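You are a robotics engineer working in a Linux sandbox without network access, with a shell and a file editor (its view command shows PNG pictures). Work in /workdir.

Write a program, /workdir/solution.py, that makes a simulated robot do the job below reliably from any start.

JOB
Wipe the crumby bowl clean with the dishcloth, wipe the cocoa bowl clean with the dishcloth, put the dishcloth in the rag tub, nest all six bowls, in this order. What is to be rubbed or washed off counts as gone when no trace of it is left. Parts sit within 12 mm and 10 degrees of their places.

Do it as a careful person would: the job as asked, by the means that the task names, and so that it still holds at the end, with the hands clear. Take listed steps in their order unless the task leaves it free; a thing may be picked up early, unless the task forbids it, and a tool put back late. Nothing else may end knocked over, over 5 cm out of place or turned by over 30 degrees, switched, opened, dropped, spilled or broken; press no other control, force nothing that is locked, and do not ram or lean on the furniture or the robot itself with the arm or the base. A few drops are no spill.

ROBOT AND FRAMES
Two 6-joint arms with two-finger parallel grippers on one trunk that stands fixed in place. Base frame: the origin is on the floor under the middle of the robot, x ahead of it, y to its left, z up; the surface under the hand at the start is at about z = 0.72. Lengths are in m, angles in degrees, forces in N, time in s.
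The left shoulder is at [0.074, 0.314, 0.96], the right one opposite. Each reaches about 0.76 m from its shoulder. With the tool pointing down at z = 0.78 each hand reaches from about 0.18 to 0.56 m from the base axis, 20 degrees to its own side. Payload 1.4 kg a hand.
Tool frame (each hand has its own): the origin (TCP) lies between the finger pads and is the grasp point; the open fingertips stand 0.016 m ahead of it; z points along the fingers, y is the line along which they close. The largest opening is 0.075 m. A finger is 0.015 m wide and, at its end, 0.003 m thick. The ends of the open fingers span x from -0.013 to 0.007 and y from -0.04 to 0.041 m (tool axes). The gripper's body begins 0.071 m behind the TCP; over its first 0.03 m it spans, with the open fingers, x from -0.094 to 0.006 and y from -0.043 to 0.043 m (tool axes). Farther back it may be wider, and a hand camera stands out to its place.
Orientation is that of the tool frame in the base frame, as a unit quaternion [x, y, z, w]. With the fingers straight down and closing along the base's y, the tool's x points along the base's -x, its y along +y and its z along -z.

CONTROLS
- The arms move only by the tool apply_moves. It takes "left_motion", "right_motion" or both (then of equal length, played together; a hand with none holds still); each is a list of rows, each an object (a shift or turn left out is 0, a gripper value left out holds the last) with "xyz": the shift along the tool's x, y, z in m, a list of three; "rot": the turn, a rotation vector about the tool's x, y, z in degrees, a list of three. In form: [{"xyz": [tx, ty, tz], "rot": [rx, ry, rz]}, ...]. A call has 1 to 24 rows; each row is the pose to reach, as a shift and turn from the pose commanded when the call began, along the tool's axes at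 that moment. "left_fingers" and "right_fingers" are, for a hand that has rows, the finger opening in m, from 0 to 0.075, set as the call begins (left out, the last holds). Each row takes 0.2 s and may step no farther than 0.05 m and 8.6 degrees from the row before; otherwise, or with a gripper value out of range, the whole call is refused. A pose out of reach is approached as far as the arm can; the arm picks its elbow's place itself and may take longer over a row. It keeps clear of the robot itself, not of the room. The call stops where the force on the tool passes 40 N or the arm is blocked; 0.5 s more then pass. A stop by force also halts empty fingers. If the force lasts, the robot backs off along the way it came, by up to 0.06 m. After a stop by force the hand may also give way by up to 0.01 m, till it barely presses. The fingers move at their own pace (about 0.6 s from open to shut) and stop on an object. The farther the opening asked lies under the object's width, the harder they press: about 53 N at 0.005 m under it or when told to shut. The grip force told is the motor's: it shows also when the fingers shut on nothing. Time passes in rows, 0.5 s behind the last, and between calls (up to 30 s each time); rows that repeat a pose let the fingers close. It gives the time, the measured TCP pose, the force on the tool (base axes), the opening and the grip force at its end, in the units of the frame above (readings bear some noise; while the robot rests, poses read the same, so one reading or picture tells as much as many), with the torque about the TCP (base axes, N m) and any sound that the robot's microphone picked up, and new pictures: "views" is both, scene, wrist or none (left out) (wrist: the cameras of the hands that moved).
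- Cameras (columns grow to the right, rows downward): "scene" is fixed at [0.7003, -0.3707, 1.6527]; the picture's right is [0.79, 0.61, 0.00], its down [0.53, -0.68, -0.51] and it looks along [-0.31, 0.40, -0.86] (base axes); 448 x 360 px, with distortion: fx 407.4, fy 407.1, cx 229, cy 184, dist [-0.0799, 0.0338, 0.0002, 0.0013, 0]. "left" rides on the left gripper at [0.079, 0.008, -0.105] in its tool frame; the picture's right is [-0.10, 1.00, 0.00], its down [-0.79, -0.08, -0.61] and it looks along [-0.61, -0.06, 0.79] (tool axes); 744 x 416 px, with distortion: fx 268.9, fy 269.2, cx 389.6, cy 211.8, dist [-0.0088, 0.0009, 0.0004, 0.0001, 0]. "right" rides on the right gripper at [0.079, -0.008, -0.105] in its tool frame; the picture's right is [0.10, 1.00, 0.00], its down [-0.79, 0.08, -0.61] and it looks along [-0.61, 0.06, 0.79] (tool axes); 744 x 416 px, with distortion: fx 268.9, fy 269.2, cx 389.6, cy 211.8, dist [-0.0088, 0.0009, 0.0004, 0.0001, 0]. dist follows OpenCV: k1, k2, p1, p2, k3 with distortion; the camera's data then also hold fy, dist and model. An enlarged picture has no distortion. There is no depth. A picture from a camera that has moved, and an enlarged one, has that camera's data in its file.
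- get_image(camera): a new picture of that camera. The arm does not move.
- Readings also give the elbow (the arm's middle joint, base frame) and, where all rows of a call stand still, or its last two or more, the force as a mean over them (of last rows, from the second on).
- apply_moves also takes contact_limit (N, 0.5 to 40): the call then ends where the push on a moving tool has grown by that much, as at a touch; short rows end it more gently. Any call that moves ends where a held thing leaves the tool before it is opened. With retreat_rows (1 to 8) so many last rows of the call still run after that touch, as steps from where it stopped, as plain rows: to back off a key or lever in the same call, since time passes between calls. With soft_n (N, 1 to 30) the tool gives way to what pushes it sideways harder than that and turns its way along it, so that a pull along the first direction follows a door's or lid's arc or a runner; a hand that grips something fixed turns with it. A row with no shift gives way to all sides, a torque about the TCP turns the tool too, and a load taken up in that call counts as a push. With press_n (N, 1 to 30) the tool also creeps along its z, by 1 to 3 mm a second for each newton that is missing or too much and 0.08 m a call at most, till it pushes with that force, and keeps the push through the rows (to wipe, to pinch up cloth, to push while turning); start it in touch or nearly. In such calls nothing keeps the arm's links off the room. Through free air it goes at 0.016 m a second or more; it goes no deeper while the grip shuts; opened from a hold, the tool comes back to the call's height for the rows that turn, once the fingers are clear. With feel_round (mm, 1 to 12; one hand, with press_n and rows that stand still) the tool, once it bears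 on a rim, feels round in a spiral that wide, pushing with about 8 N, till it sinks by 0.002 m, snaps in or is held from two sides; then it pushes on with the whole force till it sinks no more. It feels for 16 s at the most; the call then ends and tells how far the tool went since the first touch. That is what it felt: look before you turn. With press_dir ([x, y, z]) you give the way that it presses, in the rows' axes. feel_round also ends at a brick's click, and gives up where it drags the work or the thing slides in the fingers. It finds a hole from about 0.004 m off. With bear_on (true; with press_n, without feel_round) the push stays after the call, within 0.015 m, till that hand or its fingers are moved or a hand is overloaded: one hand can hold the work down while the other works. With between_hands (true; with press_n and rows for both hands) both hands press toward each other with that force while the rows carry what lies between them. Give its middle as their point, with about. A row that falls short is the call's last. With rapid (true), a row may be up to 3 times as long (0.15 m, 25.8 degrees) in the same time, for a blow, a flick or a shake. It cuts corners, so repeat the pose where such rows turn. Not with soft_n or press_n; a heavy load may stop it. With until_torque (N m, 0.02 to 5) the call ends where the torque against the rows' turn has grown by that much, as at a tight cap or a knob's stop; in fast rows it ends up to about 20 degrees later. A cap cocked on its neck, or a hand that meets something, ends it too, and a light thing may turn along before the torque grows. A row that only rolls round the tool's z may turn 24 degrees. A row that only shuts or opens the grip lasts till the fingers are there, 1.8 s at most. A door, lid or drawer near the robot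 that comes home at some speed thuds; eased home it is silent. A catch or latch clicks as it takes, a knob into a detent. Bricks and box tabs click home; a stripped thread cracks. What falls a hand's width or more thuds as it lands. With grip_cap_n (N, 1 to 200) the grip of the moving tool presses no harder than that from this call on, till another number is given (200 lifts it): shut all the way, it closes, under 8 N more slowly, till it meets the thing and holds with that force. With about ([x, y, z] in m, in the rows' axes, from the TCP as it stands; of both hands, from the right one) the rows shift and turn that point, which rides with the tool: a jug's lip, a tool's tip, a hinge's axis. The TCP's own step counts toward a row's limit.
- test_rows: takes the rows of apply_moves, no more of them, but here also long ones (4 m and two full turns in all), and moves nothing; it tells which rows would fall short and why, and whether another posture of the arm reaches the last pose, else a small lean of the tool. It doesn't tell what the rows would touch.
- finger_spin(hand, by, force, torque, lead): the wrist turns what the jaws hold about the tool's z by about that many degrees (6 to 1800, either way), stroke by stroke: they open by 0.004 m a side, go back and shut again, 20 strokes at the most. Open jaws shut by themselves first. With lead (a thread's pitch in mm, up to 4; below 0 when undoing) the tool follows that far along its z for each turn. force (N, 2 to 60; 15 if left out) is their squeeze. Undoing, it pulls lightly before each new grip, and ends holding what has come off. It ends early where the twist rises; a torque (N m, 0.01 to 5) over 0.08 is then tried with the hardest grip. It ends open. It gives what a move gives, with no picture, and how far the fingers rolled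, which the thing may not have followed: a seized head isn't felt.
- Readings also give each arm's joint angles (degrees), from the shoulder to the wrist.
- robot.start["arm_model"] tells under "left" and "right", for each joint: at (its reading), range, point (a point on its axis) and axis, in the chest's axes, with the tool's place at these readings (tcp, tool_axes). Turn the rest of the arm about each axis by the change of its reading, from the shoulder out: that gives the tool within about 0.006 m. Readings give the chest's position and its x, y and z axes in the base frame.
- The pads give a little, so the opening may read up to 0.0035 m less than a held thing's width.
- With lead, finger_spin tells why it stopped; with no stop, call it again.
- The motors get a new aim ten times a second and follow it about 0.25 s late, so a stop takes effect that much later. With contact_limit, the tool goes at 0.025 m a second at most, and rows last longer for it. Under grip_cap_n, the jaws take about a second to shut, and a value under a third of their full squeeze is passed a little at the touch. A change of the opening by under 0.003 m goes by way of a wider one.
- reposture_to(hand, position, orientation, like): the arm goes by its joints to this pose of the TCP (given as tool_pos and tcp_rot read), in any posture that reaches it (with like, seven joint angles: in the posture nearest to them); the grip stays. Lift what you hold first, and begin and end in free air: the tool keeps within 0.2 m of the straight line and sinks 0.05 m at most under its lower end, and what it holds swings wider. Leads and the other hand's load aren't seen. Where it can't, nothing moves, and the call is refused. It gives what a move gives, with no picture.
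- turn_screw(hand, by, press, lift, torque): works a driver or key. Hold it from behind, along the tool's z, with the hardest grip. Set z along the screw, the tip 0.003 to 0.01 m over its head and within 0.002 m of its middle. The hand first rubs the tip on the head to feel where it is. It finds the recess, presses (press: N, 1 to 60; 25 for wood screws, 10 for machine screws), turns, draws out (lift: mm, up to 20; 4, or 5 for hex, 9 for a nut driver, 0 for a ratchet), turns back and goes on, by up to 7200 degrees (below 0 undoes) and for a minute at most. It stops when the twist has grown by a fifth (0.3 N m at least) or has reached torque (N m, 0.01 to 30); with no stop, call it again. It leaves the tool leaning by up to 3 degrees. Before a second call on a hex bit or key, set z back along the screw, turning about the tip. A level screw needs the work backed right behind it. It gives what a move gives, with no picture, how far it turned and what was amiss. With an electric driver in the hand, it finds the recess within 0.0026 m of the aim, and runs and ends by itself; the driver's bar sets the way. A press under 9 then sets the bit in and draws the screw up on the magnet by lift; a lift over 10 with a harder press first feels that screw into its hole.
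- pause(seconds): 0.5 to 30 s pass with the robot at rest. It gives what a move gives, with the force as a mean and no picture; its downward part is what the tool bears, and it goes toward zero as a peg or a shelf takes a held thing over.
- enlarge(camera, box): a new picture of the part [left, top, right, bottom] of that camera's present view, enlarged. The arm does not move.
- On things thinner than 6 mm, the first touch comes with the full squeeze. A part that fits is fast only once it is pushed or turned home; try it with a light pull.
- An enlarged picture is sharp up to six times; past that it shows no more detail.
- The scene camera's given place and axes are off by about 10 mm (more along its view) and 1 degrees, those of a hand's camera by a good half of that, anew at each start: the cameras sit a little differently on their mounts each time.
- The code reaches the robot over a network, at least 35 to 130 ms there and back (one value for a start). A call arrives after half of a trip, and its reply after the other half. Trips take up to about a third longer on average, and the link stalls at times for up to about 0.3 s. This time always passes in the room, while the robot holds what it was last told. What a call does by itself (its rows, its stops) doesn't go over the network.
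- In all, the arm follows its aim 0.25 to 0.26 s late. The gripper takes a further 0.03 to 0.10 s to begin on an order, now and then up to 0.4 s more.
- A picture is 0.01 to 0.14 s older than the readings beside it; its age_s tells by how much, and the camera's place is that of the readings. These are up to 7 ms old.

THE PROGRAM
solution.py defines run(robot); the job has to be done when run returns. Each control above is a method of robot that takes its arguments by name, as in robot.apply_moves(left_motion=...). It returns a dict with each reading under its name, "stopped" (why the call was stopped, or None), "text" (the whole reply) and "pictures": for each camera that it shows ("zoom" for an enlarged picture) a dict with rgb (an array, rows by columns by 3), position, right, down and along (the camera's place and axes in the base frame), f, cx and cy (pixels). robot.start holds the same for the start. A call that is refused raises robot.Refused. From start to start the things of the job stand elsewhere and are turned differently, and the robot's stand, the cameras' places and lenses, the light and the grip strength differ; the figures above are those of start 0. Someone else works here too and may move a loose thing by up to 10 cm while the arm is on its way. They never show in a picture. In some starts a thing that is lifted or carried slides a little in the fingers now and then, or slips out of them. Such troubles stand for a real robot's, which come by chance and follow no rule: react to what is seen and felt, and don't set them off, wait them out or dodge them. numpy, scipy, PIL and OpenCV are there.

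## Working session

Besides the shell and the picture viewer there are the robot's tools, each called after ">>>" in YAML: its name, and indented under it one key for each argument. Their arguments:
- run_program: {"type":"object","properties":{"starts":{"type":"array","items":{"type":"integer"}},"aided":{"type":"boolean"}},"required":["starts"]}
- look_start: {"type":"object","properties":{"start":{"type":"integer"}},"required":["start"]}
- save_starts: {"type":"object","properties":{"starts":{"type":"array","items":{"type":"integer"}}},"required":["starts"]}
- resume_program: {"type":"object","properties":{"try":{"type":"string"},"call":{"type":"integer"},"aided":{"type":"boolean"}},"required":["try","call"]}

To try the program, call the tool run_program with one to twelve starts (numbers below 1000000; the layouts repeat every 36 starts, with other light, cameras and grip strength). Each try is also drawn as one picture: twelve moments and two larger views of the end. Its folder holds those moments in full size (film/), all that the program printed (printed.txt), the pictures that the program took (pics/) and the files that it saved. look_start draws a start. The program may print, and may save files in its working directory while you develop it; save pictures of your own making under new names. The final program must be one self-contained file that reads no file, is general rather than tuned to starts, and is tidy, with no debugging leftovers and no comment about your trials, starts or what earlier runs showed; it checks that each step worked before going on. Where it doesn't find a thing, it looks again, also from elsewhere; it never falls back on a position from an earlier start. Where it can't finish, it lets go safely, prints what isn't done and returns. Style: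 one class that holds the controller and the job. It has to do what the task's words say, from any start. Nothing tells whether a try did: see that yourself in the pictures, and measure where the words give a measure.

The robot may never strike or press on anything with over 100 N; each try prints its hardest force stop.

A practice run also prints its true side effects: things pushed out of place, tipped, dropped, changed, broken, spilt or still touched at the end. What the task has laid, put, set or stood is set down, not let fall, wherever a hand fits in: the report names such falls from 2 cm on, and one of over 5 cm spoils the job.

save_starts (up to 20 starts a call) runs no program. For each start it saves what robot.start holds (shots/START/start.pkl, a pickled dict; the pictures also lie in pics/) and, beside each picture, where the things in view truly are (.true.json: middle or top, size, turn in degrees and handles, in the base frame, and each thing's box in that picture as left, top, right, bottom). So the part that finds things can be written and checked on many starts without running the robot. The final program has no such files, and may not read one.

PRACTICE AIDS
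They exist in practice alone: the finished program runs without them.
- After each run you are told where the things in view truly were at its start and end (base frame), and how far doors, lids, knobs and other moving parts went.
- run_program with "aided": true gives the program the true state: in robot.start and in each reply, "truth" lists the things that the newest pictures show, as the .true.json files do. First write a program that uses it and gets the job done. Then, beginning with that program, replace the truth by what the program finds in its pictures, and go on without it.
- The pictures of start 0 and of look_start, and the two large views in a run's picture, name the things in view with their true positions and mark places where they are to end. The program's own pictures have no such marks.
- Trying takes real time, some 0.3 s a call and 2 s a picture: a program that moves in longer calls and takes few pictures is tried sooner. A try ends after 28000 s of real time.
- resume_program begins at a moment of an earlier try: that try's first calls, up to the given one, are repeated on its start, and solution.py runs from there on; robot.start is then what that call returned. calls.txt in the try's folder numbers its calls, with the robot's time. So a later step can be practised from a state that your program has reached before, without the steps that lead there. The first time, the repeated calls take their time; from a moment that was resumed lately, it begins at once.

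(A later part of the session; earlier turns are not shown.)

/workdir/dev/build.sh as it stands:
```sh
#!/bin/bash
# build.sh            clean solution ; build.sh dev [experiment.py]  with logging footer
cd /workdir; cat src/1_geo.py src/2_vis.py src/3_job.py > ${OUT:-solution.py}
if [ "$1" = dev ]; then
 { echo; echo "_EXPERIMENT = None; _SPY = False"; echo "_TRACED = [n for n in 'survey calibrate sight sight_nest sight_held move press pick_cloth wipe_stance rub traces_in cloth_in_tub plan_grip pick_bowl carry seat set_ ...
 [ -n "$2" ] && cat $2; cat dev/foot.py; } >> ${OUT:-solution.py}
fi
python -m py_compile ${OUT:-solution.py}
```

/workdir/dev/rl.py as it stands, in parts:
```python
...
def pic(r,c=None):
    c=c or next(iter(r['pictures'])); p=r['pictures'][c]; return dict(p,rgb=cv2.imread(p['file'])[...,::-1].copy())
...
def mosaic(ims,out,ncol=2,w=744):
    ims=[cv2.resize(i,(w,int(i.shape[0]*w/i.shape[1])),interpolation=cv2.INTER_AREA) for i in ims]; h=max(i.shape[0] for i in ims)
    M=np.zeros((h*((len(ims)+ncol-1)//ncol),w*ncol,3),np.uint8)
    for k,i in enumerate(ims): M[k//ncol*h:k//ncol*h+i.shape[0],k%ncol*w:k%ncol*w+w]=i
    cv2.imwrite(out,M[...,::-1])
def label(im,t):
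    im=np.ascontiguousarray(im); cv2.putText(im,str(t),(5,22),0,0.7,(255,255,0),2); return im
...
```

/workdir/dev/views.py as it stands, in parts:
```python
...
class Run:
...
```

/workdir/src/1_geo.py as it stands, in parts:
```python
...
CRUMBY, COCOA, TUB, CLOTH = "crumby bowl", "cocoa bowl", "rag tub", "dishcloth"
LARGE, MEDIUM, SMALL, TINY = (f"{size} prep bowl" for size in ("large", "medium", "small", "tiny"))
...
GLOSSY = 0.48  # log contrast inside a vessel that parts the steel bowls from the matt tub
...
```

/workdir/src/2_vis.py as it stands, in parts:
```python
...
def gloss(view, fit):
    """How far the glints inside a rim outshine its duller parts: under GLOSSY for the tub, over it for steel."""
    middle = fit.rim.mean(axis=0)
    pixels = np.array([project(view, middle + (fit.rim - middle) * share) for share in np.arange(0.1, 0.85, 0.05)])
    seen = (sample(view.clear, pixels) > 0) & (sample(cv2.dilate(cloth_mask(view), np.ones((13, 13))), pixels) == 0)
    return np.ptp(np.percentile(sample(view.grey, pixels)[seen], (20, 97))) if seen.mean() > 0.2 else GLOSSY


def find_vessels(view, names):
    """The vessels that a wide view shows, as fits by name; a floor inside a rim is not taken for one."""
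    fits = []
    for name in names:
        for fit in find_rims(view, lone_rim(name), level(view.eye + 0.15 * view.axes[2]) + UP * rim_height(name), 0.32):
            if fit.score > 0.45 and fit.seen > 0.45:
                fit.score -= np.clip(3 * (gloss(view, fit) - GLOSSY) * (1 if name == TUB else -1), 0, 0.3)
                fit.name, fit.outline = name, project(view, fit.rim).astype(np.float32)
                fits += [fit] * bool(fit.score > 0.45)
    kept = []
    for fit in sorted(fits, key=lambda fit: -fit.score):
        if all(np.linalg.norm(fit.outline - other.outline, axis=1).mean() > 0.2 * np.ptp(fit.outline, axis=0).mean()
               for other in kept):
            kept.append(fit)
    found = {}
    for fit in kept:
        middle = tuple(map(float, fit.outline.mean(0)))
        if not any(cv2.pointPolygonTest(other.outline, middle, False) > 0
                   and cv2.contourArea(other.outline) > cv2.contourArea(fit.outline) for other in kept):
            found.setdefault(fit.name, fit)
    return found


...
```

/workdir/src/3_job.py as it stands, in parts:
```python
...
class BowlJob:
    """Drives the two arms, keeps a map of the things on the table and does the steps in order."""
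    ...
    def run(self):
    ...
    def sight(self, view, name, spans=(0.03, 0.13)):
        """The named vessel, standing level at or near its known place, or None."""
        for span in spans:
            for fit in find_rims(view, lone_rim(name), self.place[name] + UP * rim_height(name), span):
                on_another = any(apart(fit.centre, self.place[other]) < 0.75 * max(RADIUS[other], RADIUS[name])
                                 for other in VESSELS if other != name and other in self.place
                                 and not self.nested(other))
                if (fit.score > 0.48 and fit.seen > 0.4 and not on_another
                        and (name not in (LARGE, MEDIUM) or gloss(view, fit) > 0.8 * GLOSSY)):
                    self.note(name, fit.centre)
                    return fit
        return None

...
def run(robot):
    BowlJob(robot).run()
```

```bash
cd /workdir && python - <<'E'
p='src/2_vis.py'; s=open(p).read()
s=s.replace('''                fit.score -= np.clip(3 * (gloss(view, fit) - GLOSSY) * (1 if name == TUB else -1), 0, 0.3)
''','''                fit.score -= mismatch(view, name, fit)
''')
s=s.replace('''def find_vessels''','''def mismatch(view, name, fit):
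    """Marks down a fit whose surface is wrong for it; only the tub and two bowls are alike in size."""
    sense = {TUB: 1, LARGE: -1, MEDIUM: -1}.get(name, 0)
    return sense and float(np.clip(4 * sense * (gloss(view, fit) - GLOSSY), 0, 0.4))


def find_vessels''')
open(p,'w').write(s)
p='src/3_job.py'; s=open(p).read()
s=s.replace('''                if (fit.score > 0.48 and fit.seen > 0.4 and not on_another
                        and (name not in (LARGE, MEDIUM) or gloss(view, fit) > 0.8 * GLOSSY)):''','''                if fit.score - 0.5 * mismatch(view, name, fit) > 0.46 and fit.seen > 0.4 and not on_another:''')
open(p,'w').write(s)
E
cat > dev/x_cloth.py <<'E'
def _cloth(job):
    job.nest_bowls = lambda: None
    BowlJob.run(job)
_EXPERIMENT = _cloth
E
dev/build.sh dev dev/x_cloth.py
```

```text
(no output)
```

>>> run_program:
  starts: [0,3,5,10,17,20]
  aided: true

```text
start 0: the program ran to its end; ended at 235 s after 130 calls; force stops 0; side effects: none; picture: runs/011_start0/film.png
truly, at the start (base frame, m): dishcloth middle [0.315, -0.248, 0.725]; crumby bowl middle [0.463, 0.14, 0.75], turned -90.0 degrees; cocoa bowl middle [0.32, -0.067, 0.747], turned -93.0 degrees; rag tub top [0.597, -0.177, 0.724], turned -101.0 degrees; prep bowl middle [0.33, 0.384, 0.745], turned -85.0 degrees; prep bowl middle [0.529, 0.393, 0.743], turned -55.0 degrees; prep bowl middle [0.281, 0.559, 0.74], turned 157.0 degrees; prep bowl middle [0.293, 0.167, 0.738], turned -86.0 degrees; rag tub middle [0.597, -0.177, 0.758], turned -101.0 degrees
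truly, at the end (base frame, m): dishcloth middle [0.598, -0.181, 0.736]; crumby bowl middle [0.461, 0.111, 0.75], turned -61.0 degrees; cocoa bowl middle [0.32, -0.067, 0.747], turned -93.0 degrees; rag tub top [0.597, -0.177, 0.724], turned -101.0 degrees; prep bowl middle [0.33, 0.384, 0.745], turned -85.0 degrees; prep bowl middle [0.529, 0.393, 0.743], turned -55.0 degrees; prep bowl middle [0.281, 0.559, 0.74], turned 157.0 degrees; prep bowl middle [0.293, 0.167, 0.738], turned -86.0 degrees; pastry box lid flap middle [0.42, -0.541, 0.721], turned to 0.0 degrees (shut 90.0, open 0.0); pastry box left lid wing middle [0.329, -0.634, 0.721], turned to 0.0 degrees (shut 90.0, open 0.0)
truly, parts that move: pastry box lid flap turns from 90 (shut) to 0 (open) degrees: 0 at the start, 0 to 0 on the way, 0 at the end; pastry box lid turns from 90 (shut) to 0 (open) degrees: 0 at the start, 0 to 0 on the way, 0 at the end; pastry box left lid wing turns from 90 (shut) to 0 (open) degrees: 0 at the start, 0 to 0 on the way, 0 at the end; pastry box right lid wing turns from 90 (shut) to 0 (open) degrees: 0 at the start, 0 to 0 on the way, 0 at the end
The crumby bowl may still show traces.
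The cocoa bowl may still show traces.
All steps are done and checked.

start 3: the program ran to its end; ended at 274 s after 141 calls; force stops 0; side effects: none; picture: runs/011_start3/film.png
truly, at the start (base frame, m): dishcloth middle [0.365, -0.398, 0.725]; crumby bowl middle [0.513, -0.01, 0.75], turned -90.0 degrees; cocoa bowl middle [0.367, -0.231, 0.747], turned -87.0 degrees; rag tub top [0.645, -0.308, 0.724], turned -117.0 degrees; prep bowl middle [0.38, 0.186, 0.745], turned -91.0 degrees; prep bowl middle [0.56, 0.25, 0.743], turned 97.0 degrees; prep bowl middle [0.35, 0.376, 0.74], turned -39.0 degrees; prep bowl middle [0.337, 0.002, 0.738], turned -89.0 degrees; rag tub middle [0.645, -0.308, 0.758], turned -117.0 degrees
truly, at the end (base frame, m): dishcloth middle [0.657, -0.306, 0.737]; crumby bowl middle [0.513, -0.01, 0.75], turned -90.0 degrees; cocoa bowl middle [0.367, -0.231, 0.747], turned -87.0 degrees; rag tub top [0.645, -0.308, 0.724], turned -117.0 degrees; prep bowl middle [0.38, 0.186, 0.745], turned -91.0 degrees; prep bowl middle [0.56, 0.25, 0.743], turned 97.0 degrees; prep bowl middle [0.35, 0.376, 0.74], turned -39.0 degrees; prep bowl middle [0.337, 0.002, 0.738], turned -89.0 degrees
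truly, parts that move: pastry box lid flap turns from 90 (shut) to 0 (open) degrees: 0 at the start, 0 to 0 on the way, 0 at the end; pastry box left lid wing turns from 90 (shut) to 0 (open) degrees: 0 at the start, 0 to 0 on the way, 0 at the end; pastry box lid turns from 90 (shut) to 0 (open) degrees: 0 at the start, 0 to 0 on the way, 0 at the end; pastry box right lid wing turns from 90 (shut) to 0 (open) degrees: 0 at the start, 0 to 0 on the way, 0 at the end
The crumby bowl may still show traces.
The cocoa bowl may still show traces.
All steps are done and checked.

start 5: the program ran to its end; ended at 155 s after 85 calls; force stops 0; side effects: none; picture: runs/011_start5/film.png
truly, at the start (base frame, m): dishcloth middle [0.315, -0.298, 0.725]; crumby bowl middle [0.463, 0.09, 0.75], turned -90.0 degrees; cocoa bowl middle [0.332, -0.11, 0.747], turned -90.0 degrees; rag tub top [0.532, -0.199, 0.724], turned -105.0 degrees; prep bowl middle [0.318, 0.326, 0.745], turned -74.0 degrees; prep bowl middle [0.515, 0.347, 0.743], turned 177.0 degrees; prep bowl middle [0.37, 0.507, 0.74], turned -101.0 degrees; prep bowl middle [0.294, 0.092, 0.738], turned -90.0 degrees; rag tub middle [0.532, -0.199, 0.758], turned -105.0 degrees
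truly, at the end (base frame, m): dishcloth middle [0.534, -0.199, 0.738]; crumby bowl middle [0.475, 0.079, 0.75], turned -57.0 degrees; cocoa bowl middle [0.332, -0.11, 0.747], turned -90.0 degrees; prep bowl middle [0.318, 0.326, 0.745], turned -74.0 degrees; prep bowl middle [0.515, 0.347, 0.743], turned 177.0 degrees; prep bowl middle [0.37, 0.507, 0.74], turned -101.0 degrees; prep bowl middle [0.294, 0.092, 0.738], turned -90.0 degrees; rag tub middle [0.532, -0.199, 0.758], turned -105.0 degrees; pastry box lid flap middle [0.42, -0.591, 0.721], turned to 0.0 degrees (shut 90.0, open 0.0)
truly, parts that move: pastry box lid flap turns from 90 (shut) to 0 (open) degrees: 0 at the start, 0 to 0 on the way, 0 at the end; pastry box lid turns from 90 (shut) to 0 (open) degrees: 0 at the start, 0 to 0 on the way, 0 at the end; pastry box right lid wing turns from 90 (shut) to 0 (open) degrees: 0 at the start, 0 to 0 on the way, 0 at the end; pastry box left lid wing turns from 90 (shut) to 0 (open) degrees: 0 at the start, 0 to 0 on the way, 0 at the end
All steps are done and checked.

start 10: the program ran to its end; ended at 270 s after 143 calls; force stops 0; side effects: none; picture: runs/011_start10/film.png
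truly, at the start (base frame, m): dishcloth middle [0.265, -0.348, 0.725]; crumby bowl middle [0.413, 0.04, 0.75], turned -90.0 degrees; cocoa bowl middle [0.275, -0.171, 0.747], turned -91.0 degrees; rag tub top [0.488, -0.174, 0.724], turned -92.0 degrees; prep bowl middle [0.245, 0.251, 0.745], turned -91.0 degrees; prep bowl middle [0.539, 0.369, 0.743], turned -71.0 degrees; prep bowl middle [0.277, 0.472, 0.74], turned -134.0 degrees; prep bowl middle [0.207, 0.041, 0.738], turned -85.0 degrees; rag tub middle [0.488, -0.174, 0.758], turned -92.0 degrees
truly, at the end (base frame, m): dishcloth middle [0.481, -0.179, 0.735]; crumby bowl middle [0.413, 0.04, 0.75], turned -90.0 degrees; cocoa bowl middle [0.275, -0.171, 0.747], turned -91.0 degrees; rag tub top [0.488, -0.174, 0.724], turned -92.0 degrees; prep bowl middle [0.245, 0.251, 0.745], turned -91.0 degrees; prep bowl middle [0.539, 0.369, 0.743], turned -71.0 degrees; prep bowl middle [0.277, 0.472, 0.74], turned -134.0 degrees; prep bowl middle [0.207, 0.041, 0.738], turned -85.0 degrees; rag tub middle [0.488, -0.174, 0.758], turned -92.0 degrees
truly, parts that move: pastry box lid flap turns from 90 (shut) to 0 (open) degrees: 0 at the start, 0 to 0 on the way, 0 at the end; pastry box lid turns from 90 (shut) to 0 (open) degrees: 0 at the start, 0 to 0 on the way, 0 at the end; pastry box right lid wing turns from 90 (shut) to 0 (open) degrees: 0 at the start, 0 to 0 on the way, 0 at the end
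The crumby bowl may still show traces.
The cocoa bowl may still show traces.
All steps are done and checked.

start 17: the program ran to its end; ended at 177 s after 91 calls; force stops 0; side effects: none; picture: runs/011_start17/film.png
truly, at the start (base frame, m): dishcloth middle [0.265, -0.448, 0.725]; crumby bowl middle [0.413, -0.06, 0.75], turned -90.0 degrees; cocoa bowl middle [0.282, -0.26, 0.747], turned -90.0 degrees; rag tub top [0.493, -0.35, 0.724], turned -115.0 degrees; prep bowl middle [0.269, 0.149, 0.745], turned -93.0 degrees; prep bowl middle [0.549, 0.166, 0.743], turned -78.0 degrees; prep bowl middle [0.344, 0.335, 0.74], turned 71.0 degrees; prep bowl middle [0.23, -0.071, 0.738], turned -113.0 degrees; rag tub middle [0.493, -0.35, 0.758], turned -115.0 degrees
truly, at the end (base frame, m): dishcloth middle [0.482, -0.352, 0.737]; crumby bowl middle [0.413, -0.06, 0.75], turned -90.0 degrees; cocoa bowl middle [0.282, -0.26, 0.747], turned -90.0 degrees; rag tub top [0.493, -0.35, 0.724], turned -115.0 degrees; prep bowl middle [0.269, 0.149, 0.745], turned -93.0 degrees; prep bowl middle [0.549, 0.166, 0.743], turned -78.0 degrees; prep bowl middle [0.344, 0.335, 0.74], turned 71.0 degrees; prep bowl middle [0.23, -0.071, 0.738], turned -113.0 degrees; rag tub middle [0.493, -0.35, 0.758], turned -115.0 degrees
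truly, parts that move: pastry box lid flap turns from 90 (shut) to 0 (open) degrees: 0 at the start, 0 to 0 on the way, 0 at the end; pastry box left lid wing turns from 90 (shut) to 0 (open) degrees: 0 at the start, 0 to 0 on the way, 0 at the end; pastry box lid turns from 90 (shut) to 0 (open) degrees: 0 at the start, 0 to 0 on the way, 0 at the end; pastry box right lid wing turns from 90 (shut) to 0 (open) degrees: 0 at the start, 0 to 0 on the way, 0 at the end
The cocoa bowl may still show traces.
All steps are done and checked.

start 20: the program ran to its end; ended at 293 s after 153 calls; force stops 0; side effects: none; picture: runs/011_start20/film.png
truly, at the start (base frame, m): dishcloth middle [0.315, -0.398, 0.725]; crumby bowl middle [0.463, -0.01, 0.75], turned -90.0 degrees; cocoa bowl middle [0.319, -0.231, 0.747], turned -92.0 degrees; rag tub top [0.554, -0.258, 0.724], turned -124.0 degrees; prep bowl middle [0.317, 0.185, 0.745], turned -93.0 degrees; prep bowl middle [0.683, 0.168, 0.743], turned 120.0 degrees; prep bowl middle [0.431, 0.372, 0.74], turned -28.0 degrees; prep bowl middle [0.259, -0.049, 0.738], turned -84.0 degrees; rag tub middle [0.554, -0.258, 0.758], turned -124.0 degrees
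truly, at the end (base frame, m): dishcloth middle [0.484, -0.252, 0.77]; crumby bowl middle [0.478, -0.056, 0.75], turned -78.0 degrees; cocoa bowl middle [0.322, -0.237, 0.747], turned -88.0 degrees; rag tub top [0.554, -0.258, 0.724], turned -124.0 degrees; prep bowl middle [0.317, 0.185, 0.745], turned -93.0 degrees; prep bowl middle [0.683, 0.168, 0.743], turned 120.0 degrees; prep bowl middle [0.431, 0.372, 0.74], turned -28.0 degrees; prep bowl middle [0.259, -0.049, 0.738], turned -84.0 degrees; rag tub middle [0.554, -0.258, 0.758], turned -124.0 degrees
truly, parts that move: pastry box lid flap turns from 90 (shut) to 0 (open) degrees: 0 at the start, 0 to 0 on the way, 0 at the end; pastry box left lid wing turns from 90 (shut) to 0 (open) degrees: 0 at the start, 0 to 0 on the way, 0 at the end; pastry box lid turns from 90 (shut) to 0 (open) degrees: 0 at the start, 0 to 0 on the way, 0 at the end; pastry box right lid wing turns from 90 (shut) to 0 (open) degrees: 0 at the start, 0 to 0 on the way, 0 at the end
The crumby bowl may still show traces.
The cocoa bowl may still show traces.
All steps are done and checked.
```

```bash
cd /workdir; cat runs/011_start0/dbg.txt | cut -c1-220
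```

```text
0-1 t3 move left -> True err[-0.1, -0.2, -0.3] z0.9797 w0.0748 
1-2 t5 move right -> True err[-0.2, -1.1, 0.6] z0.9806 w0.0749 
3-4 t7 move right -> True err[4.2, 0.0, -3.4] z0.9766 w0.0749 
5-5 t7 calibrate right -> None [84.119, -13.134, -108.424]
5-6 t17 move right -> True err[-4.9, -0.1, 4.2] z0.9842 w0.0749 
6-7 t18 move left -> True err[1.3, -1.0, -1.3] z0.9787 w0.0748 
8-9 t19 move left -> True err[-0.6, 2.1, 2.4] z0.9824 w0.0748 
10-10 t19 calibrate left -> None [74.862, 2.684, -94.03]
0-10 t19 survey -> True dis[9, -3] cru[4, 1] coc[9, -6] tin[-5, 2] rag[-1, -6] lar[-3, 2] med[-12, 4] sma[-10, -6]
10-11 t28 move left -> True err[0.1, 0.3, 0.1] z0.9711 w0.0748 
12-12 t28 sight crumby bowl -> fit[462.0, 145.6, 771.6] tilt[-0.6, 0.2] s0.67 v0.89 err[-1.0, 5.6, -5.9]
12-12 t28 sight cocoa bowl -> fit[322.9, -65.1, 771.2] tilt[-0.4, 0.6] s0.95 v0.53 err[2.9, 1.9, -0.8]
12-12 t28 sight large prep bowl -> fit[324.0, 381.2, 764.9] tilt[-1.1, -0.6] s0.87 v0.52 err[-6.0, -2.8, -3.1]
12-12 t28 sight medium prep bowl -> fit[521.5, 396.2, 758.2] tilt[-1.0, -0.3] s0.65 v0.74 err[-7.5, 3.2, -5.8]
12-12 t28 sight tiny prep bowl -> fit[286.0, 170.7, 751.0] tilt[-0.3, 1.7] s0.86 v0.52 err[-7.0, 3.7, -3.0]
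12-12 t28 wipe_stance right crumby bowl -> (-0.996, 0.349) 
10-12 t28 bring_within_reach crumby bowl -> None 
12-12 t28 wipe_stance right cocoa bowl -> (-0.056, 0.000) 
12-12 t28 bring_within_reach cocoa bowl -> None 
12-13 t30 move left -> True err[0.5, -1.8, 0.2] z0.9802 w0.0748 
13-14 t32 move right -> True err[3.6, 1.2, -0.2] z0.8625 w0.06 
15-16 t34 move right -> True err[-2.5, 0.5, 0.6] z0.8206 w0.06 
17-18 t35 move right -> True err[-0.8, -0.3, -0.6] z0.7514 w0.06 
18-19 t38 press right 6 -> True [0.317, -0.2466, 0.7372] F[-0.6, 0.0, 8.8] w0.06 
19-20 t41 press right 4 -> True [0.3169, -0.2468, 0.7374] F[-1.0, 0.5, 8.3] w0.0048 
20-21 t43 move right -> True err[-2.2, 1.1, 2.8] z0.8728 w0.0049 
12-21 t43 pick_cloth right -> None 
21-21 t43 wipe_stance right crumby bowl -> (-0.996, 0.349) 
21-22 t46 move right -> True err[-1.1, -3.5, -2.6] z0.8474 w0.0049 
23-23 t46 sight crumby bowl -> fit[462.3, 150.2, 785.7] tilt[-3.5, 1.5] s0.77 v0.58 err[-0.7, 10.2, 8.2]
23-24 t47 move right -> True err[1.4, 0.2, 3.5] z0.8055 w0.0049 
25-25 t47 sight crumby bowl -> fit[460.9, 148.2, 782.8] tilt[-3.4, 2.0] s0.70 v0.57 err[-2.1, 8.2, 5.3]
25-26 t49 move right -> True err[3.3, 4.5, 6.2] z0.7542 w0.0049 
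26-27 t50 press right 5 -> True [0.4622, 0.1503, 0.7527] F[-0.8, -0.4, 4.8] w0.0049 
27-28 t56 press right 5 -> True [0.464, 0.1671, 0.7509] F[-1.5, -0.8, 6.1] w0.0048 
28-29 t61 press right 5 -> True [0.4605, 0.1319, 0.748] F[-3.9, -4.7, 9.5] w0.0048 
29-30 t62 move right -> True err[-11.1, -5.0, -26.1] z0.8239 w0.0048 
23-30 t62 rub right crumby bowl -> True 
30-31 t64 move right -> True err[-4.1, -3.4, -14.4] z0.8556 w0.0048 
32-32 t64 sight crumby bowl -> fit[460.9, 110.8, 767.8] tilt[0.3, -1.8] s0.60 v0.65 err[-0.1, -0.2, -9.7]
33-34 t67 move right -> True err[-2.0, 0.6, 0.5] z0.9805 w0.0048 
34-35 t70 move left -> True err[-2.5, -0.4, 0.8] z0.891 w0.0748 
36-36 t70 sight crumby bowl -> fit[465.1, 109.5, 777.9] tilt[-1.8, -2.6] s0.80 v0.68 err[4.1, -1.5, 0.4]
30-37 t70 traces_in right crumby bowl -> arr139 
37-37 t70 wipe_stance right crumby bowl -> (-0.518, 0.349) 
37-38 t73 move left -> True err[2.2, 1.4, -0.9] z0.9791 w0.0748 
38-39 t76 move right -> True err[-4.6, 0.6, -1.9] z0.8481 w0.0048 
40-40 t76 sight crumby bowl -> fit[456.7, 126.1, 784.4] tilt[-1.2, 2.9] s0.74 v0.57 err[-4.3, 15.1, 6.9]
40-41 t78 move right -> True err[-3.8, 1.5, -0.0] z0.802 w0.0048 
42-42 t78 sight crumby bowl -> fit[456.8, 121.4, 782.7] tilt[-3.4, 1.8] s0.72 v0.60 err[-4.2, 10.4, 5.2]
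42-43 t79 move right -> True err[0.2, 5.5, 4.6] z0.7526 w0.0048 
43-44 t80 press right 5 -> True [0.455, 0.124, 0.7516] F[-2.6, -1.7, 4.5] w0.0048 
44-45 t86 press right 5 -> True [0.4612, 0.1368, 0.7502] F[-7.0, -4.5, 7.6] w0.0048 
45-46 t91 press right 5 -> True [0.4527, 0.1032, 0.7478] F[-0.2, -1.6, 8.5] w0.0048 
46-47 t93 move right -> True err[-13.0, -6.5, -32.9] z0.8171 w0.0048 
40-47 t93 rub right crumby bowl -> True 
47-48 t94 move right -> True err[3.2, -0.5, 4.3] z0.8743 w0.0048 
49-49 t94 sight crumby bowl -> fit[451.5, 118.4, 777.1] tilt[-0.2, 1.2] s0.79 v0.46 err[-9.5, 7.4, -0.4]
47-50 t94 traces_in right crumby bowl -> arr292 
50-50 t94 wipe_stance right crumby bowl -> (-0.490, 0.349) 
50-51 t96 move right -> True err[-1.3, -1.6, -4.8] z0.8452 w0.0048 
52-52 t96 sight crumby bowl -> fit[457.0, 123.0, 782.7] tilt[-2.1, 2.4] s0.74 v0.61 err[-4.0, 12.0, 5.2]
52-53 t98 move right -> True err[-2.1, -2.0, -1.0] z0.801 w0.0048 
54-54 t98 sight crumby bowl -> fit[460.4, 120.4, 783.5] tilt[-3.6, 1.0] s0.71 v0.59 err[-0.6, 9.4, 6.0]
54-55 t99 move right -> True err[1.3, 4.9, 3.8] z0.7518 w0.0048 
55-56 t101 press right 5 -> True [0.4592, 0.1226, 0.7515] F[-3.7, -3.4, 4.2] w0.0048 
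56-57 t106 press right 5 -> True [0.4667, 0.1397, 0.7508] F[0.5, 1.5, 5.2] w0.0048 
57-58 t112 press right 5 -> True [0.4582, 0.0992, 0.7476] F[-5.8, -6.2, 9.0] w0.0048 
58-59 t113 move right -> True err[-10.6, -3.7, -23.3] z0.8267 w0.0048 
52-59 t113 rub right crumby bowl -> True 
59-60 t114 move right -> True err[0.0, -0.9, -5.6] z0.8644 w0.0048 
61-61 t114 sight crumby bowl -> fit[456.3, 110.5, 771.4] tilt[-2.0, -0.8] s0.79 v0.47 err[-4.7, -0.5, -6.1]
59-62 t114 traces_in right crumby bowl -> arr176 
62-62 t114 wipe_stance right crumby bowl -> (-1.030, 0.244) 
62-63 t117 move right -> True err[-1.8, -1.9, -2.8] z0.8477 w0.0048 
64-64 t117 sight crumby bowl -> fit[461.2, 118.2, 784.2] tilt[-3.8, 1.5] s0.86 v0.59 err[0.2, 7.2, 6.7]
64-65 t119 move right -> True err[2.6, 1.5, 2.4] z0.8049 w0.0048 
66-66 t119 sight crumby bowl -> fit[459.1, 118.8, 784.3] tilt[-4.6, 1.8] s0.72 v0.55 err[-1.9, 7.8, 6.8]
66-67 t120 move right -> True err[0.6, 1.0, 3.1] z0.7516 w0.0048 
67-68 t122 press right 5 -> True [0.4583, 0.1189, 0.7498] F[0.1, -0.4, 2.9] w0.0048 
68-69 t127 press right 5 -> True [0.4619, 0.1423, 0.7493] F[1.0, 4.4, 5.9] w0.0048 
69-70 t133 press right 5 -> True [0.4577, 0.102, 0.7466] F[0.3, -1.8, 8.5] w0.0048 
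70-71 t134 move right -> True err[-10.0, -9.0, -30.3] z0.8202 w0.0048 
64-71 t134 rub right crumby bowl -> True 
71-72 t136 move right -> True err[0.1, 0.8, 0.1] z0.8701 w0.0048 
73-73 t136 sight crumby bowl -> fit[452.1, 101.6, 769.3] tilt[-2.6, -0.5] s0.76 v0.50 err[-8.9, -9.4, -8.2]
71-74 t136 traces_in right crumby bowl -> arr62 
74-74 t136 wipe_stance right cocoa bowl -> (-0.842, 0.000) 
74-75 t138 move right -> True err[0.7, 1.7, -3.7] z0.8473 w0.0048 
76-76 t138 sight cocoa bowl -> fit[319.5, -61.7, 774.5] tilt[-2.8, 2.1] s0.95 v0.64 err[-0.5, 5.3, 2.5]
76-77 t139 move right -> True err[-1.0, -1.3, 0.0] z0.803 w0.0048 
78-78 t139 sight cocoa bowl -> fit[317.3, -59.1, 773.5] tilt[-2.3, 2.5] s0.90 v0.63 err[-2.7, 7.9, 1.5]
78-79 t141 move right -> True err[0.0, -1.1, 0.9] z0.7499 w0.0048 
79-80 t142 press right 5 -> True [0.3169, -0.0597, 0.7439] F[0.1, -0.9, 5.5] w0.0048 
80-81 t148 press right 5 -> True [0.3213, -0.0407, 0.7437] F[-2.5, -0.3, 6.9] w0.0048 
81-82 t153 press right 5 -> True [0.3095, -0.0719, 0.7419] F[-2.7, -2.9, 8.2] w0.0048 
82-83 t155 move right -> True err[-1.5, 1.5, -1.1] z0.8499 w0.0048 
76-83 t155 rub right cocoa bowl -> True 
83-84 t156 move right -> True err[-1.3, -4.4, -1.7] z0.8683 w0.0048 
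85-85 t156 sight cocoa bowl -> fit[322.2, -65.9, 773.7] tilt[-2.5, 2.6] s0.64 v0.76 err[2.2, 1.1, 1.7]
83-86 t156 traces_in right cocoa bowl -> arr154 
86-86 t156 wipe_stance right cocoa bowl -> (-0.842, 0.000) 
86-87 t158 move right -> True err[3.2, -4.3, -5.7] z0.8453 w0.0048 
88-88 t158 sight cocoa bowl -> fit[318.5, -59.9, 773.9] tilt[-2.5, 2.5] s0.92 v0.62 err[-1.5, 7.1, 1.9]
88-89 t160 move right -> True err[0.1, -2.2, -0.3] z0.8027 w0.0048 
90-90 t160 sight cocoa bowl -> fit[317.4, -58.7, 773.8] tilt[-2.4, 2.4] s0.92 v0.63 err[-2.6, 8.3, 1.8]
90-91 t161 move right -> True err[-0.0, -0.0, 0.2] z0.7492 w0.0048 
91-92 t163 press right 5 -> True [0.3171, -0.0581, 0.744] F[-0.9, -1.8, 6.4] w0.0048 
92-93 t168 press right 5 -> True [0.3173, -0.0422, 0.7434] F[-4.2, -1.5, 7.9] w0.0048 
93-94 t174 press right 5 -> True [0.312, -0.0696, 0.7423] F[-3.1, -2.7, 8.2] w0.0048 
94-95 t175 move right -> True err[-2.6, 2.7, -3.6] z0.8474 w0.0048 
88-95 t175 rub right cocoa bowl -> True 
95-96 t176 move right -> True err[1.5, -2.2, 0.8] z0.8708 w0.0048 
97-97 t176 sight cocoa bowl -> fit[322.9, -65.1, 774.2] tilt[-2.4, 2.4] s0.67 v0.73 err[2.9, 1.9, 2.2]
95-98 t176 traces_in right cocoa bowl -> arr256 
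98-98 t176 wipe_stance right cocoa bowl -> (-0.841, 0.000) 
98-99 t179 move right -> True err[0.9, -5.5, -7.9] z0.8431 w0.0048 
100-100 t179 sight cocoa bowl -> fit[317.3, -60.1, 773.7] tilt[-2.2, 2.6] s0.92 v0.62 err[-2.7, 6.9, 1.7]
100-101 t180 move right -> True err[1.2, -2.4, 1.7] z0.8047 w0.0048 
102-102 t180 sight cocoa bowl -> fit[317.9, -58.8, 774.4] tilt[-2.5, 2.2] s0.90 v0.63 err[-2.1, 8.2, 2.4]
102-103 t182 move right -> True err[-0.0, 0.2, 0.4] z0.7494 w0.0048 
103-104 t183 press right 5 -> True [0.3178, -0.058, 0.744] F[0.1, -0.7, 5.6] w0.0048 
104-105 t189 press right 5 -> True [0.3188, -0.0418, 0.7434] F[-3.9, -0.8, 8.7] w0.0048 
105-106 t194 press right 5 -> True [0.3111, -0.0709, 0.742] F[-2.8, -3.2, 10.2] w0.0048 
106-107 t196 move right -> True err[-0.0, 2.8, -3.0] z0.848 w0.0048 
100-107 t196 rub right cocoa bowl -> True 
107-108 t197 move right -> True err[-1.2, -3.2, 1.0] z0.871 w0.0048 
109-109 t197 sight cocoa bowl -> fit[334.0, -60.5, 778.2] tilt[-0.8, -0.7] s0.58 v0.80 err[14.0, 6.5, 6.2]
107-110 t197 traces_in right cocoa bowl -> arr166 
110-110 t197 wipe_stance right cocoa bowl -> (-0.853, 0.000) 
110-111 t200 move right -> True err[3.5, -4.0, -6.1] z0.8449 w0.0048 
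112-112 t200 sight cocoa bowl -> fit[321.3, -60.3, 773.8] tilt[-2.6, 1.2] s0.95 v0.61 err[1.3, 6.7, 1.8]
112-113 t201 move right -> True err[-0.5, -2.6, -1.0] z0.802 w0.0048 
114-114 t201 sight cocoa bowl -> fit[318.1, -59.0, 774.1] tilt[-2.6, 2.1] s0.92 v0.62 err[-1.9, 8.0, 2.1]
114-115 t202 move right -> True err[0.1, -0.6, 0.1] z0.7491 w0.0048 
115-116 t204 press right 5 -> True [0.318, -0.059, 0.7437] F[-0.3, -1.8, 6.1] w0.0048 
116-117 t209 press right 5 -> True [0.3178, -0.0426, 0.7436] F[-3.7, -0.7, 6.7] w0.0048 
117-118 t215 press right 5 -> True [0.3126, -0.0707, 0.7422] F[-2.8, -3.8, 9.0] w0.0048 
118-119 t216 move right -> True err[-1.6, 3.9, -3.9] z0.8471 w0.0048 
112-119 t216 rub right cocoa bowl -> True 
119-120 t217 move right -> True err[-1.1, -3.1, 0.3] z0.8703 w0.0048 
121-121 t217 sight cocoa bowl -> fit[322.3, -65.7, 773.8] tilt[-2.6, 2.6] s0.66 v0.75 err[2.3, 1.3, 1.8]
119-122 t217 traces_in right cocoa bowl -> arr167 
122-123 t221 move right -> True err[-0.4, -5.1, -2.6] z0.8668 w0.0046 
124-124 t221 sight rag tub -> fit[596.2, -177.9, 802.4] tilt[-1.8, 2.0] s0.81 v0.81 err[-0.8, -0.9, 8.9]
124-125 t224 move right -> True err[1.4, -2.0, 2.4] z0.7568 w0.0046 
125-126 t225 let_go right 0.028 -> None TRUE [0.461, 0.111] 
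126-127 t227 move right -> True err[0.2, -2.1, -0.5] z0.8689 w0.0275 
127-128 t231 move right -> True err[-2.2, 0.7, -0.6] z0.8863 w0.0749 
129-129 t231 sight rag tub -> fit[595.2, -176.4, 803.9] tilt[-0.9, 2.0] s0.92 v0.86 err[-1.8, 0.6, 10.4]
127-129 t231 cloth_in_tub right -> True 
129-130 t235 move right -> True err[1.0, -0.7, -0.5] z0.9795 w0.0749 
cpu 33
```

View /workdir/runs/011_start20/film.png

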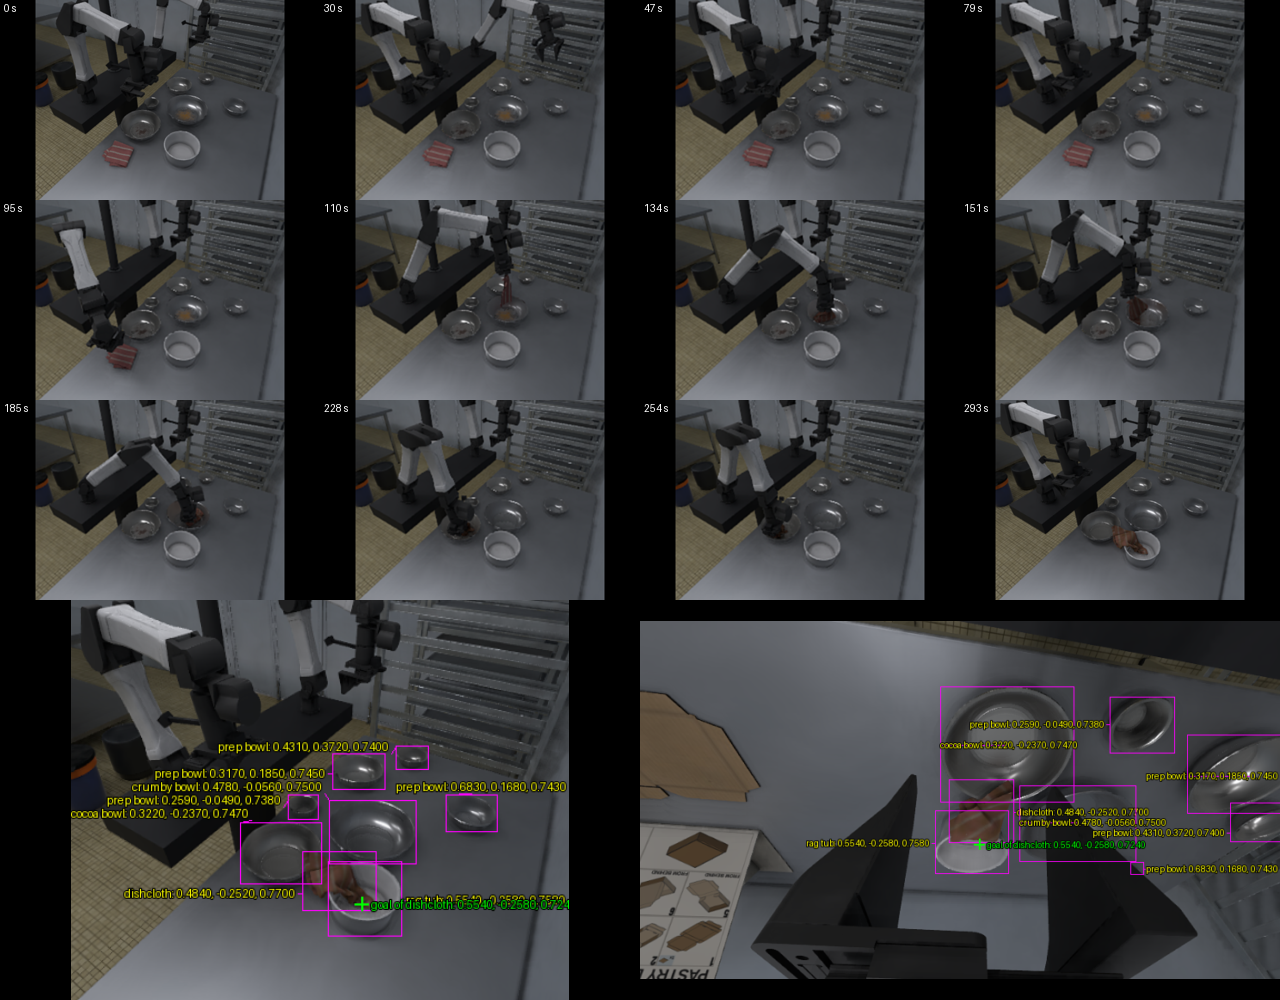

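```bash
cd /workdir && grep -v " move \|wipe_stance" runs/011_start20/dbg.txt | cut -c1-170 | head -60; tail -12 runs/011_start20/dbg.txt | cut -c1-200
```

```text
5-5 t5 calibrate right -> None [71.792, -11.531, -90.281]
10-10 t18 calibrate left -> None [71.112, 13.649, -103.166]
0-28 t70 survey -> True tin[2, -3] lar[2, -1] rag[10, 8] dis[-26, -26] cru[6, 0] coc[0, -12] sma[1, -1] med[-4, 1]
28-28 t70 bring_within_reach crumby bowl -> None 
28-28 t70 bring_within_reach cocoa bowl -> None 
34-35 t88 press right 6 -> True [0.3018, -0.3935, 0.7375] F[-1.6, 0.2, 9.9] w0.0598 
35-36 t90 press right 4 -> True [0.3023, -0.3938, 0.7349] F[-2.5, 0.5, 9.5] w0.0 
42-43 t100 press right 6 -> True [0.321, -0.394, 0.7369] F[-1.4, -0.6, 8.8] w0.0598 
43-44 t102 press right 4 -> True [0.3247, -0.3917, 0.7348] F[-1.3, 0.9, 7.5] w0.0018 
28-45 t104 pick_cloth right -> None 
47-47 t107 sight crumby bowl -> None 
49-49 t110 sight crumby bowl -> fit[467.3, -18.1, 768.1] tilt[3.3, -2.2] s0.70 v0.73 err[4.3, -8.1, -9.4]
51-51 t112 sight crumby bowl -> fit[469.8, -19.3, 770.3] tilt[2.6, -3.2] s0.84 v0.55 err[6.8, -9.3, -7.2]
53-53 t113 sight crumby bowl -> fit[469.7, -18.2, 767.5] tilt[3.8, -2.9] s0.70 v0.55 err[6.7, -8.2, -10.0]
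54-55 t116 press right 5 -> True [0.4691, -0.0186, 0.7395] F[-0.4, -0.5, 3.2] w0.0018 
55-56 t122 press right 5 -> True [0.4899, 0.0072, 0.732] F[-4.6, -1.6, 7.3] w0.0018 
56-57 t127 press right 5 -> True [0.468, -0.0306, 0.7349] F[-5.6, -2.8, 9.5] w0.0018 
51-58 t129 rub right crumby bowl -> True 
60-60 t130 sight crumby bowl -> fit[482.8, -43.6, 769.5] tilt[3.3, -2.4] s0.60 v0.67 err[6.8, -13.6, -8.0]
58-61 t130 traces_in right crumby bowl -> arr124 
63-63 t133 sight crumby bowl -> fit[484.1, -38.8, 770.6] tilt[2.6, -3.4] s0.84 v0.50 err[8.1, -8.8, -6.9]
65-65 t134 sight crumby bowl -> fit[481.4, -37.0, 767.2] tilt[3.5, -3.0] s0.70 v0.52 err[5.4, -7.0, -10.3]
66-67 t138 press right 5 -> True [0.4806, -0.0367, 0.7388] F[-2.1, -1.5, 2.5] w0.0018 
67-68 t143 press right 5 -> True [0.4976, -0.0094, 0.7327] F[-5.4, -0.5, 7.6] w0.0018 
68-69 t148 press right 5 -> True [0.4804, -0.0489, 0.7357] F[2.1, 0.1, 9.2] w0.002 
63-70 t150 rub right crumby bowl -> True 
72-72 t151 sight crumby bowl -> fit[484.0, -49.6, 767.7] tilt[4.8, -2.4] s0.60 v0.62 err[7.0, -9.6, -9.8]
70-73 t151 traces_in right crumby bowl -> arr134 
75-75 t154 sight crumby bowl -> fit[484.8, -49.7, 772.6] tilt[2.7, -3.4] s0.88 v0.57 err[7.8, -9.7, -4.9]
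77-77 t155 sight crumby bowl -> fit[483.9, -47.3, 771.5] tilt[3.1, -3.3] s0.83 v0.53 err[6.9, -7.3, -6.0]
78-79 t158 press right 5 -> True [0.4825, -0.0491, 0.7388] F[-0.9, -0.9, 1.5] w0.0019 
79-80 t164 press right 5 -> True [0.5034, -0.0233, 0.7352] F[-5.4, -1.0, 8.0] w0.0019 
80-81 t169 press right 5 -> True [0.4804, -0.0593, 0.7378] F[-0.6, -0.7, 7.4] w0.0019 
75-82 t171 rub right crumby bowl -> True 
84-84 t172 sight crumby bowl -> fit[496.0, -49.7, 782.3] tilt[2.7, -1.8] s0.77 v0.48 err[19.0, -9.7, 4.8]
82-85 t172 traces_in right crumby bowl -> arr242 
87-87 t175 sight crumby bowl -> fit[483.9, -48.6, 770.3] tilt[2.3, -3.0] s0.88 v0.51 err[6.9, -8.6, -7.2]
89-89 t176 sight crumby bowl -> fit[484.3, -46.9, 769.2] tilt[1.8, -3.9] s0.74 v0.53 err[7.3, -6.9, -8.3]
90-91 t179 press right 5 -> True [0.4828, -0.0504, 0.7374] F[0.1, 0.3, 1.8] w0.0019 
91-92 t185 press right 5 -> True [0.5081, -0.019, 0.7325] F[0.8, 2.2, 6.8] w0.0019 
92-93 t190 press right 5 -> True [0.484, -0.059, 0.7353] F[-0.5, -0.5, 9.2] w0.0019 
87-94 t192 rub right crumby bowl -> True 
96-96 t193 sight crumby bowl -> fit[482.3, -67.9, 766.7] tilt[4.2, -2.1] s0.66 v0.62 err[4.3, -11.9, -10.8]
94-97 t193 traces_in right crumby bowl -> arr69 
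99-99 t196 sight cocoa bowl -> fit[314.9, -238.5, 765.9] tilt[1.3, -1.9] s0.91 v0.44 err[-4.1, -7.5, -6.1]
101-101 t198 sight cocoa bowl -> fit[317.9, -238.2, 765.3] tilt[0.8, -2.7] s0.84 v0.41 err[-1.1, -7.2, -6.7]
102-103 t201 press right 5 -> True [0.3174, -0.2394, 0.7375] F[-0.3, 0.7, 1.7] w0.0019 
103-104 t207 press right 5 -> True [0.3339, -0.2226, 0.7321] F[-2.8, 0.3, 12.2] w0.0019 
104-105 t212 press right 5 -> True [0.3104, -0.2462, 0.7347] F[-3.5, -2.0, 12.1] w0.0019 
99-106 t213 rub right cocoa bowl -> True 
108-108 t215 sight cocoa bowl -> fit[321.6, -246.4, 765.8] tilt[0.6, -4.3] s0.71 v0.67 err[-0.4, -9.4, -6.2]
106-109 t215 traces_in right cocoa bowl -> arr126 
111-111 t217 sight cocoa bowl -> fit[323.3, -239.0, 767.6] tilt[2.6, -4.4] s0.88 v0.61 err[1.3, -2.0, -4.4]
113-113 t219 sight cocoa bowl -> fit[323.6, -239.7, 766.4] tilt[1.7, -4.6] s0.82 v0.59 err[1.6, -2.7, -5.6]
114-115 t222 press right 5 -> True [0.3256, -0.2395, 0.7382] F[0.6, 0.2, 4.9] w0.0019 
115-116 t228 press right 5 -> True [0.3387, -0.2249, 0.7357] F[-4.9, 2.1, 13.2] w0.0019 
116-117 t233 press right 5 -> True [0.3174, -0.2487, 0.7376] F[-3.3, -1.5, 12.5] w0.0019 
111-118 t234 rub right cocoa bowl -> True 
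120-120 t236 sight cocoa bowl -> fit[322.1, -248.0, 766.5] tilt[0.1, -4.5] s0.72 v0.62 err[0.1, -11.0, -5.5]
118-121 t236 traces_in right cocoa bowl -> arr178 
144-144 t278 sight cocoa bowl -> fit[322.0, -248.7, 765.9] tilt[-0.4, -4.5] s0.70 v0.64 err[0.0, -11.7, -6.1]
142-145 t278 traces_in right cocoa bowl -> arr201 
145-146 t282 move right -> True err[-6.9, -2.3, -14.3] z0.8559 w0.0022 
147-147 t282 sight rag tub -> fit[554.0, -255.1, 792.1] tilt[1.9, -4.8] s1.03 v0.59 err[-0.0, 2.9, -1.4]
147-148 t286 move right -> True err[-6.5, 0.4, -1.6] z0.7536 w0.0022 
148-149 t287 let_go right 0.028 -> None TRUE [0.478, -0.056] 
149-150 t289 move right -> True err[5.5, 1.3, 4.0] z0.8742 w0.0281 
150-151 t290 move right -> True err[-0.5, 2.5, -0.8] z0.9067 w0.075 
152-152 t290 sight rag tub -> fit[554.4, -256.7, 796.1] tilt[2.6, -5.3] s0.89 v0.82 err[0.4, 1.3, 2.6]
150-152 t290 cloth_in_tub right -> True 
152-153 t293 move right -> True err[1.6, 0.0, 3.3] z0.9833 w0.075 
cpu 61
```

```bash
cd /workdir && export OMP_NUM_THREADS=1; python dev/rl.py 011_start0 3 37 50 62 74 86 98 110 122 129
```

```text
(no output)
```

View /workdir/dev/a.png

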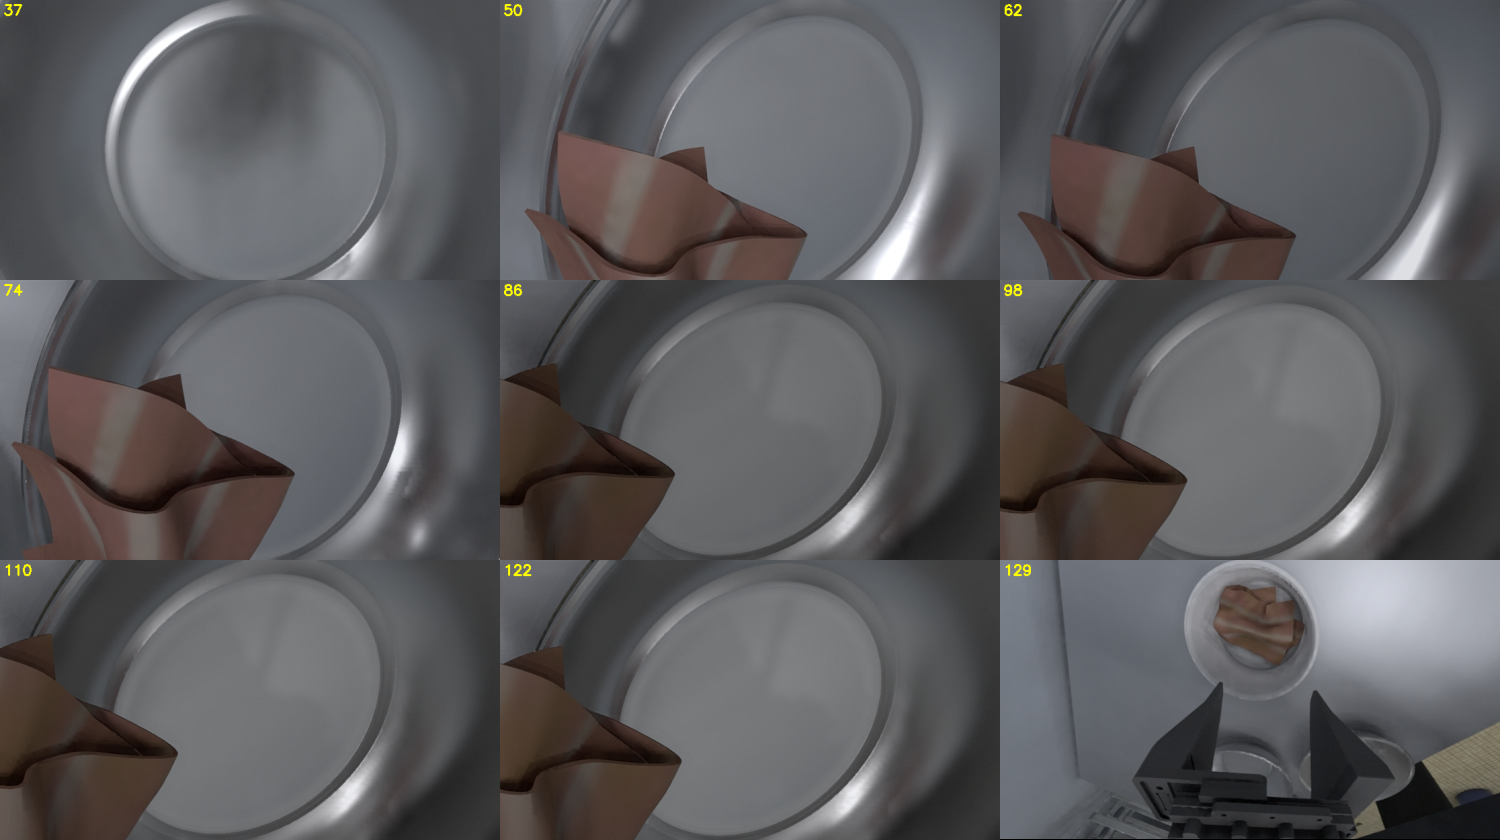

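```bash
cd /workdir && export OMP_NUM_THREADS=1; cat > /tmp/a.py <<'E'
import sys; sys.path.insert(0,'dev')
from views import *
ims=[]
for s in (3,5,10,17,20):
    R=Run(f'011_start{s}'); seen=set()
    for l in R.dbg:
        if 'traces_in' in l:
            nm=l.split()[4]; n=int(l.split()[0].split('-')[1])
            if nm in seen: continue
            seen.add(nm); print(s,l)
            if R.L[n][0]=='enlarge': ims.append(label((255*(pic(R.L[n][2])['rgb']/255)**0.75).astype(np.uint8),f'{s} {nm} {n}'))
mosaic(ims,'dev/a.png',3,560)
E
python /tmp/a.py; cp dev/a.png dev/b.png; python dev/rl.py 011_start20 3 31 33 39 41 47 49 147 152 144
```

```text
3 37-44 t93 traces_in right crumby bowl -> arr37 
3 94-97 t194 traces_in right cocoa bowl -> arr25 
5 28-35 t67 traces_in right crumby bowl -> arr133 
5 62-65 t122 traces_in right cocoa bowl -> arr12 
10 28-35 t71 traces_in right crumby bowl -> arr208 
10 96-99 t190 traces_in right cocoa bowl -> arr636 
17 27-34 t73 traces_in right crumby bowl -> [] 
17 44-47 t98 traces_in right cocoa bowl -> arr178 
20 58-61 t130 traces_in right crumby bowl -> arr124 
20 106-109 t215 traces_in right cocoa bowl -> arr126 
```

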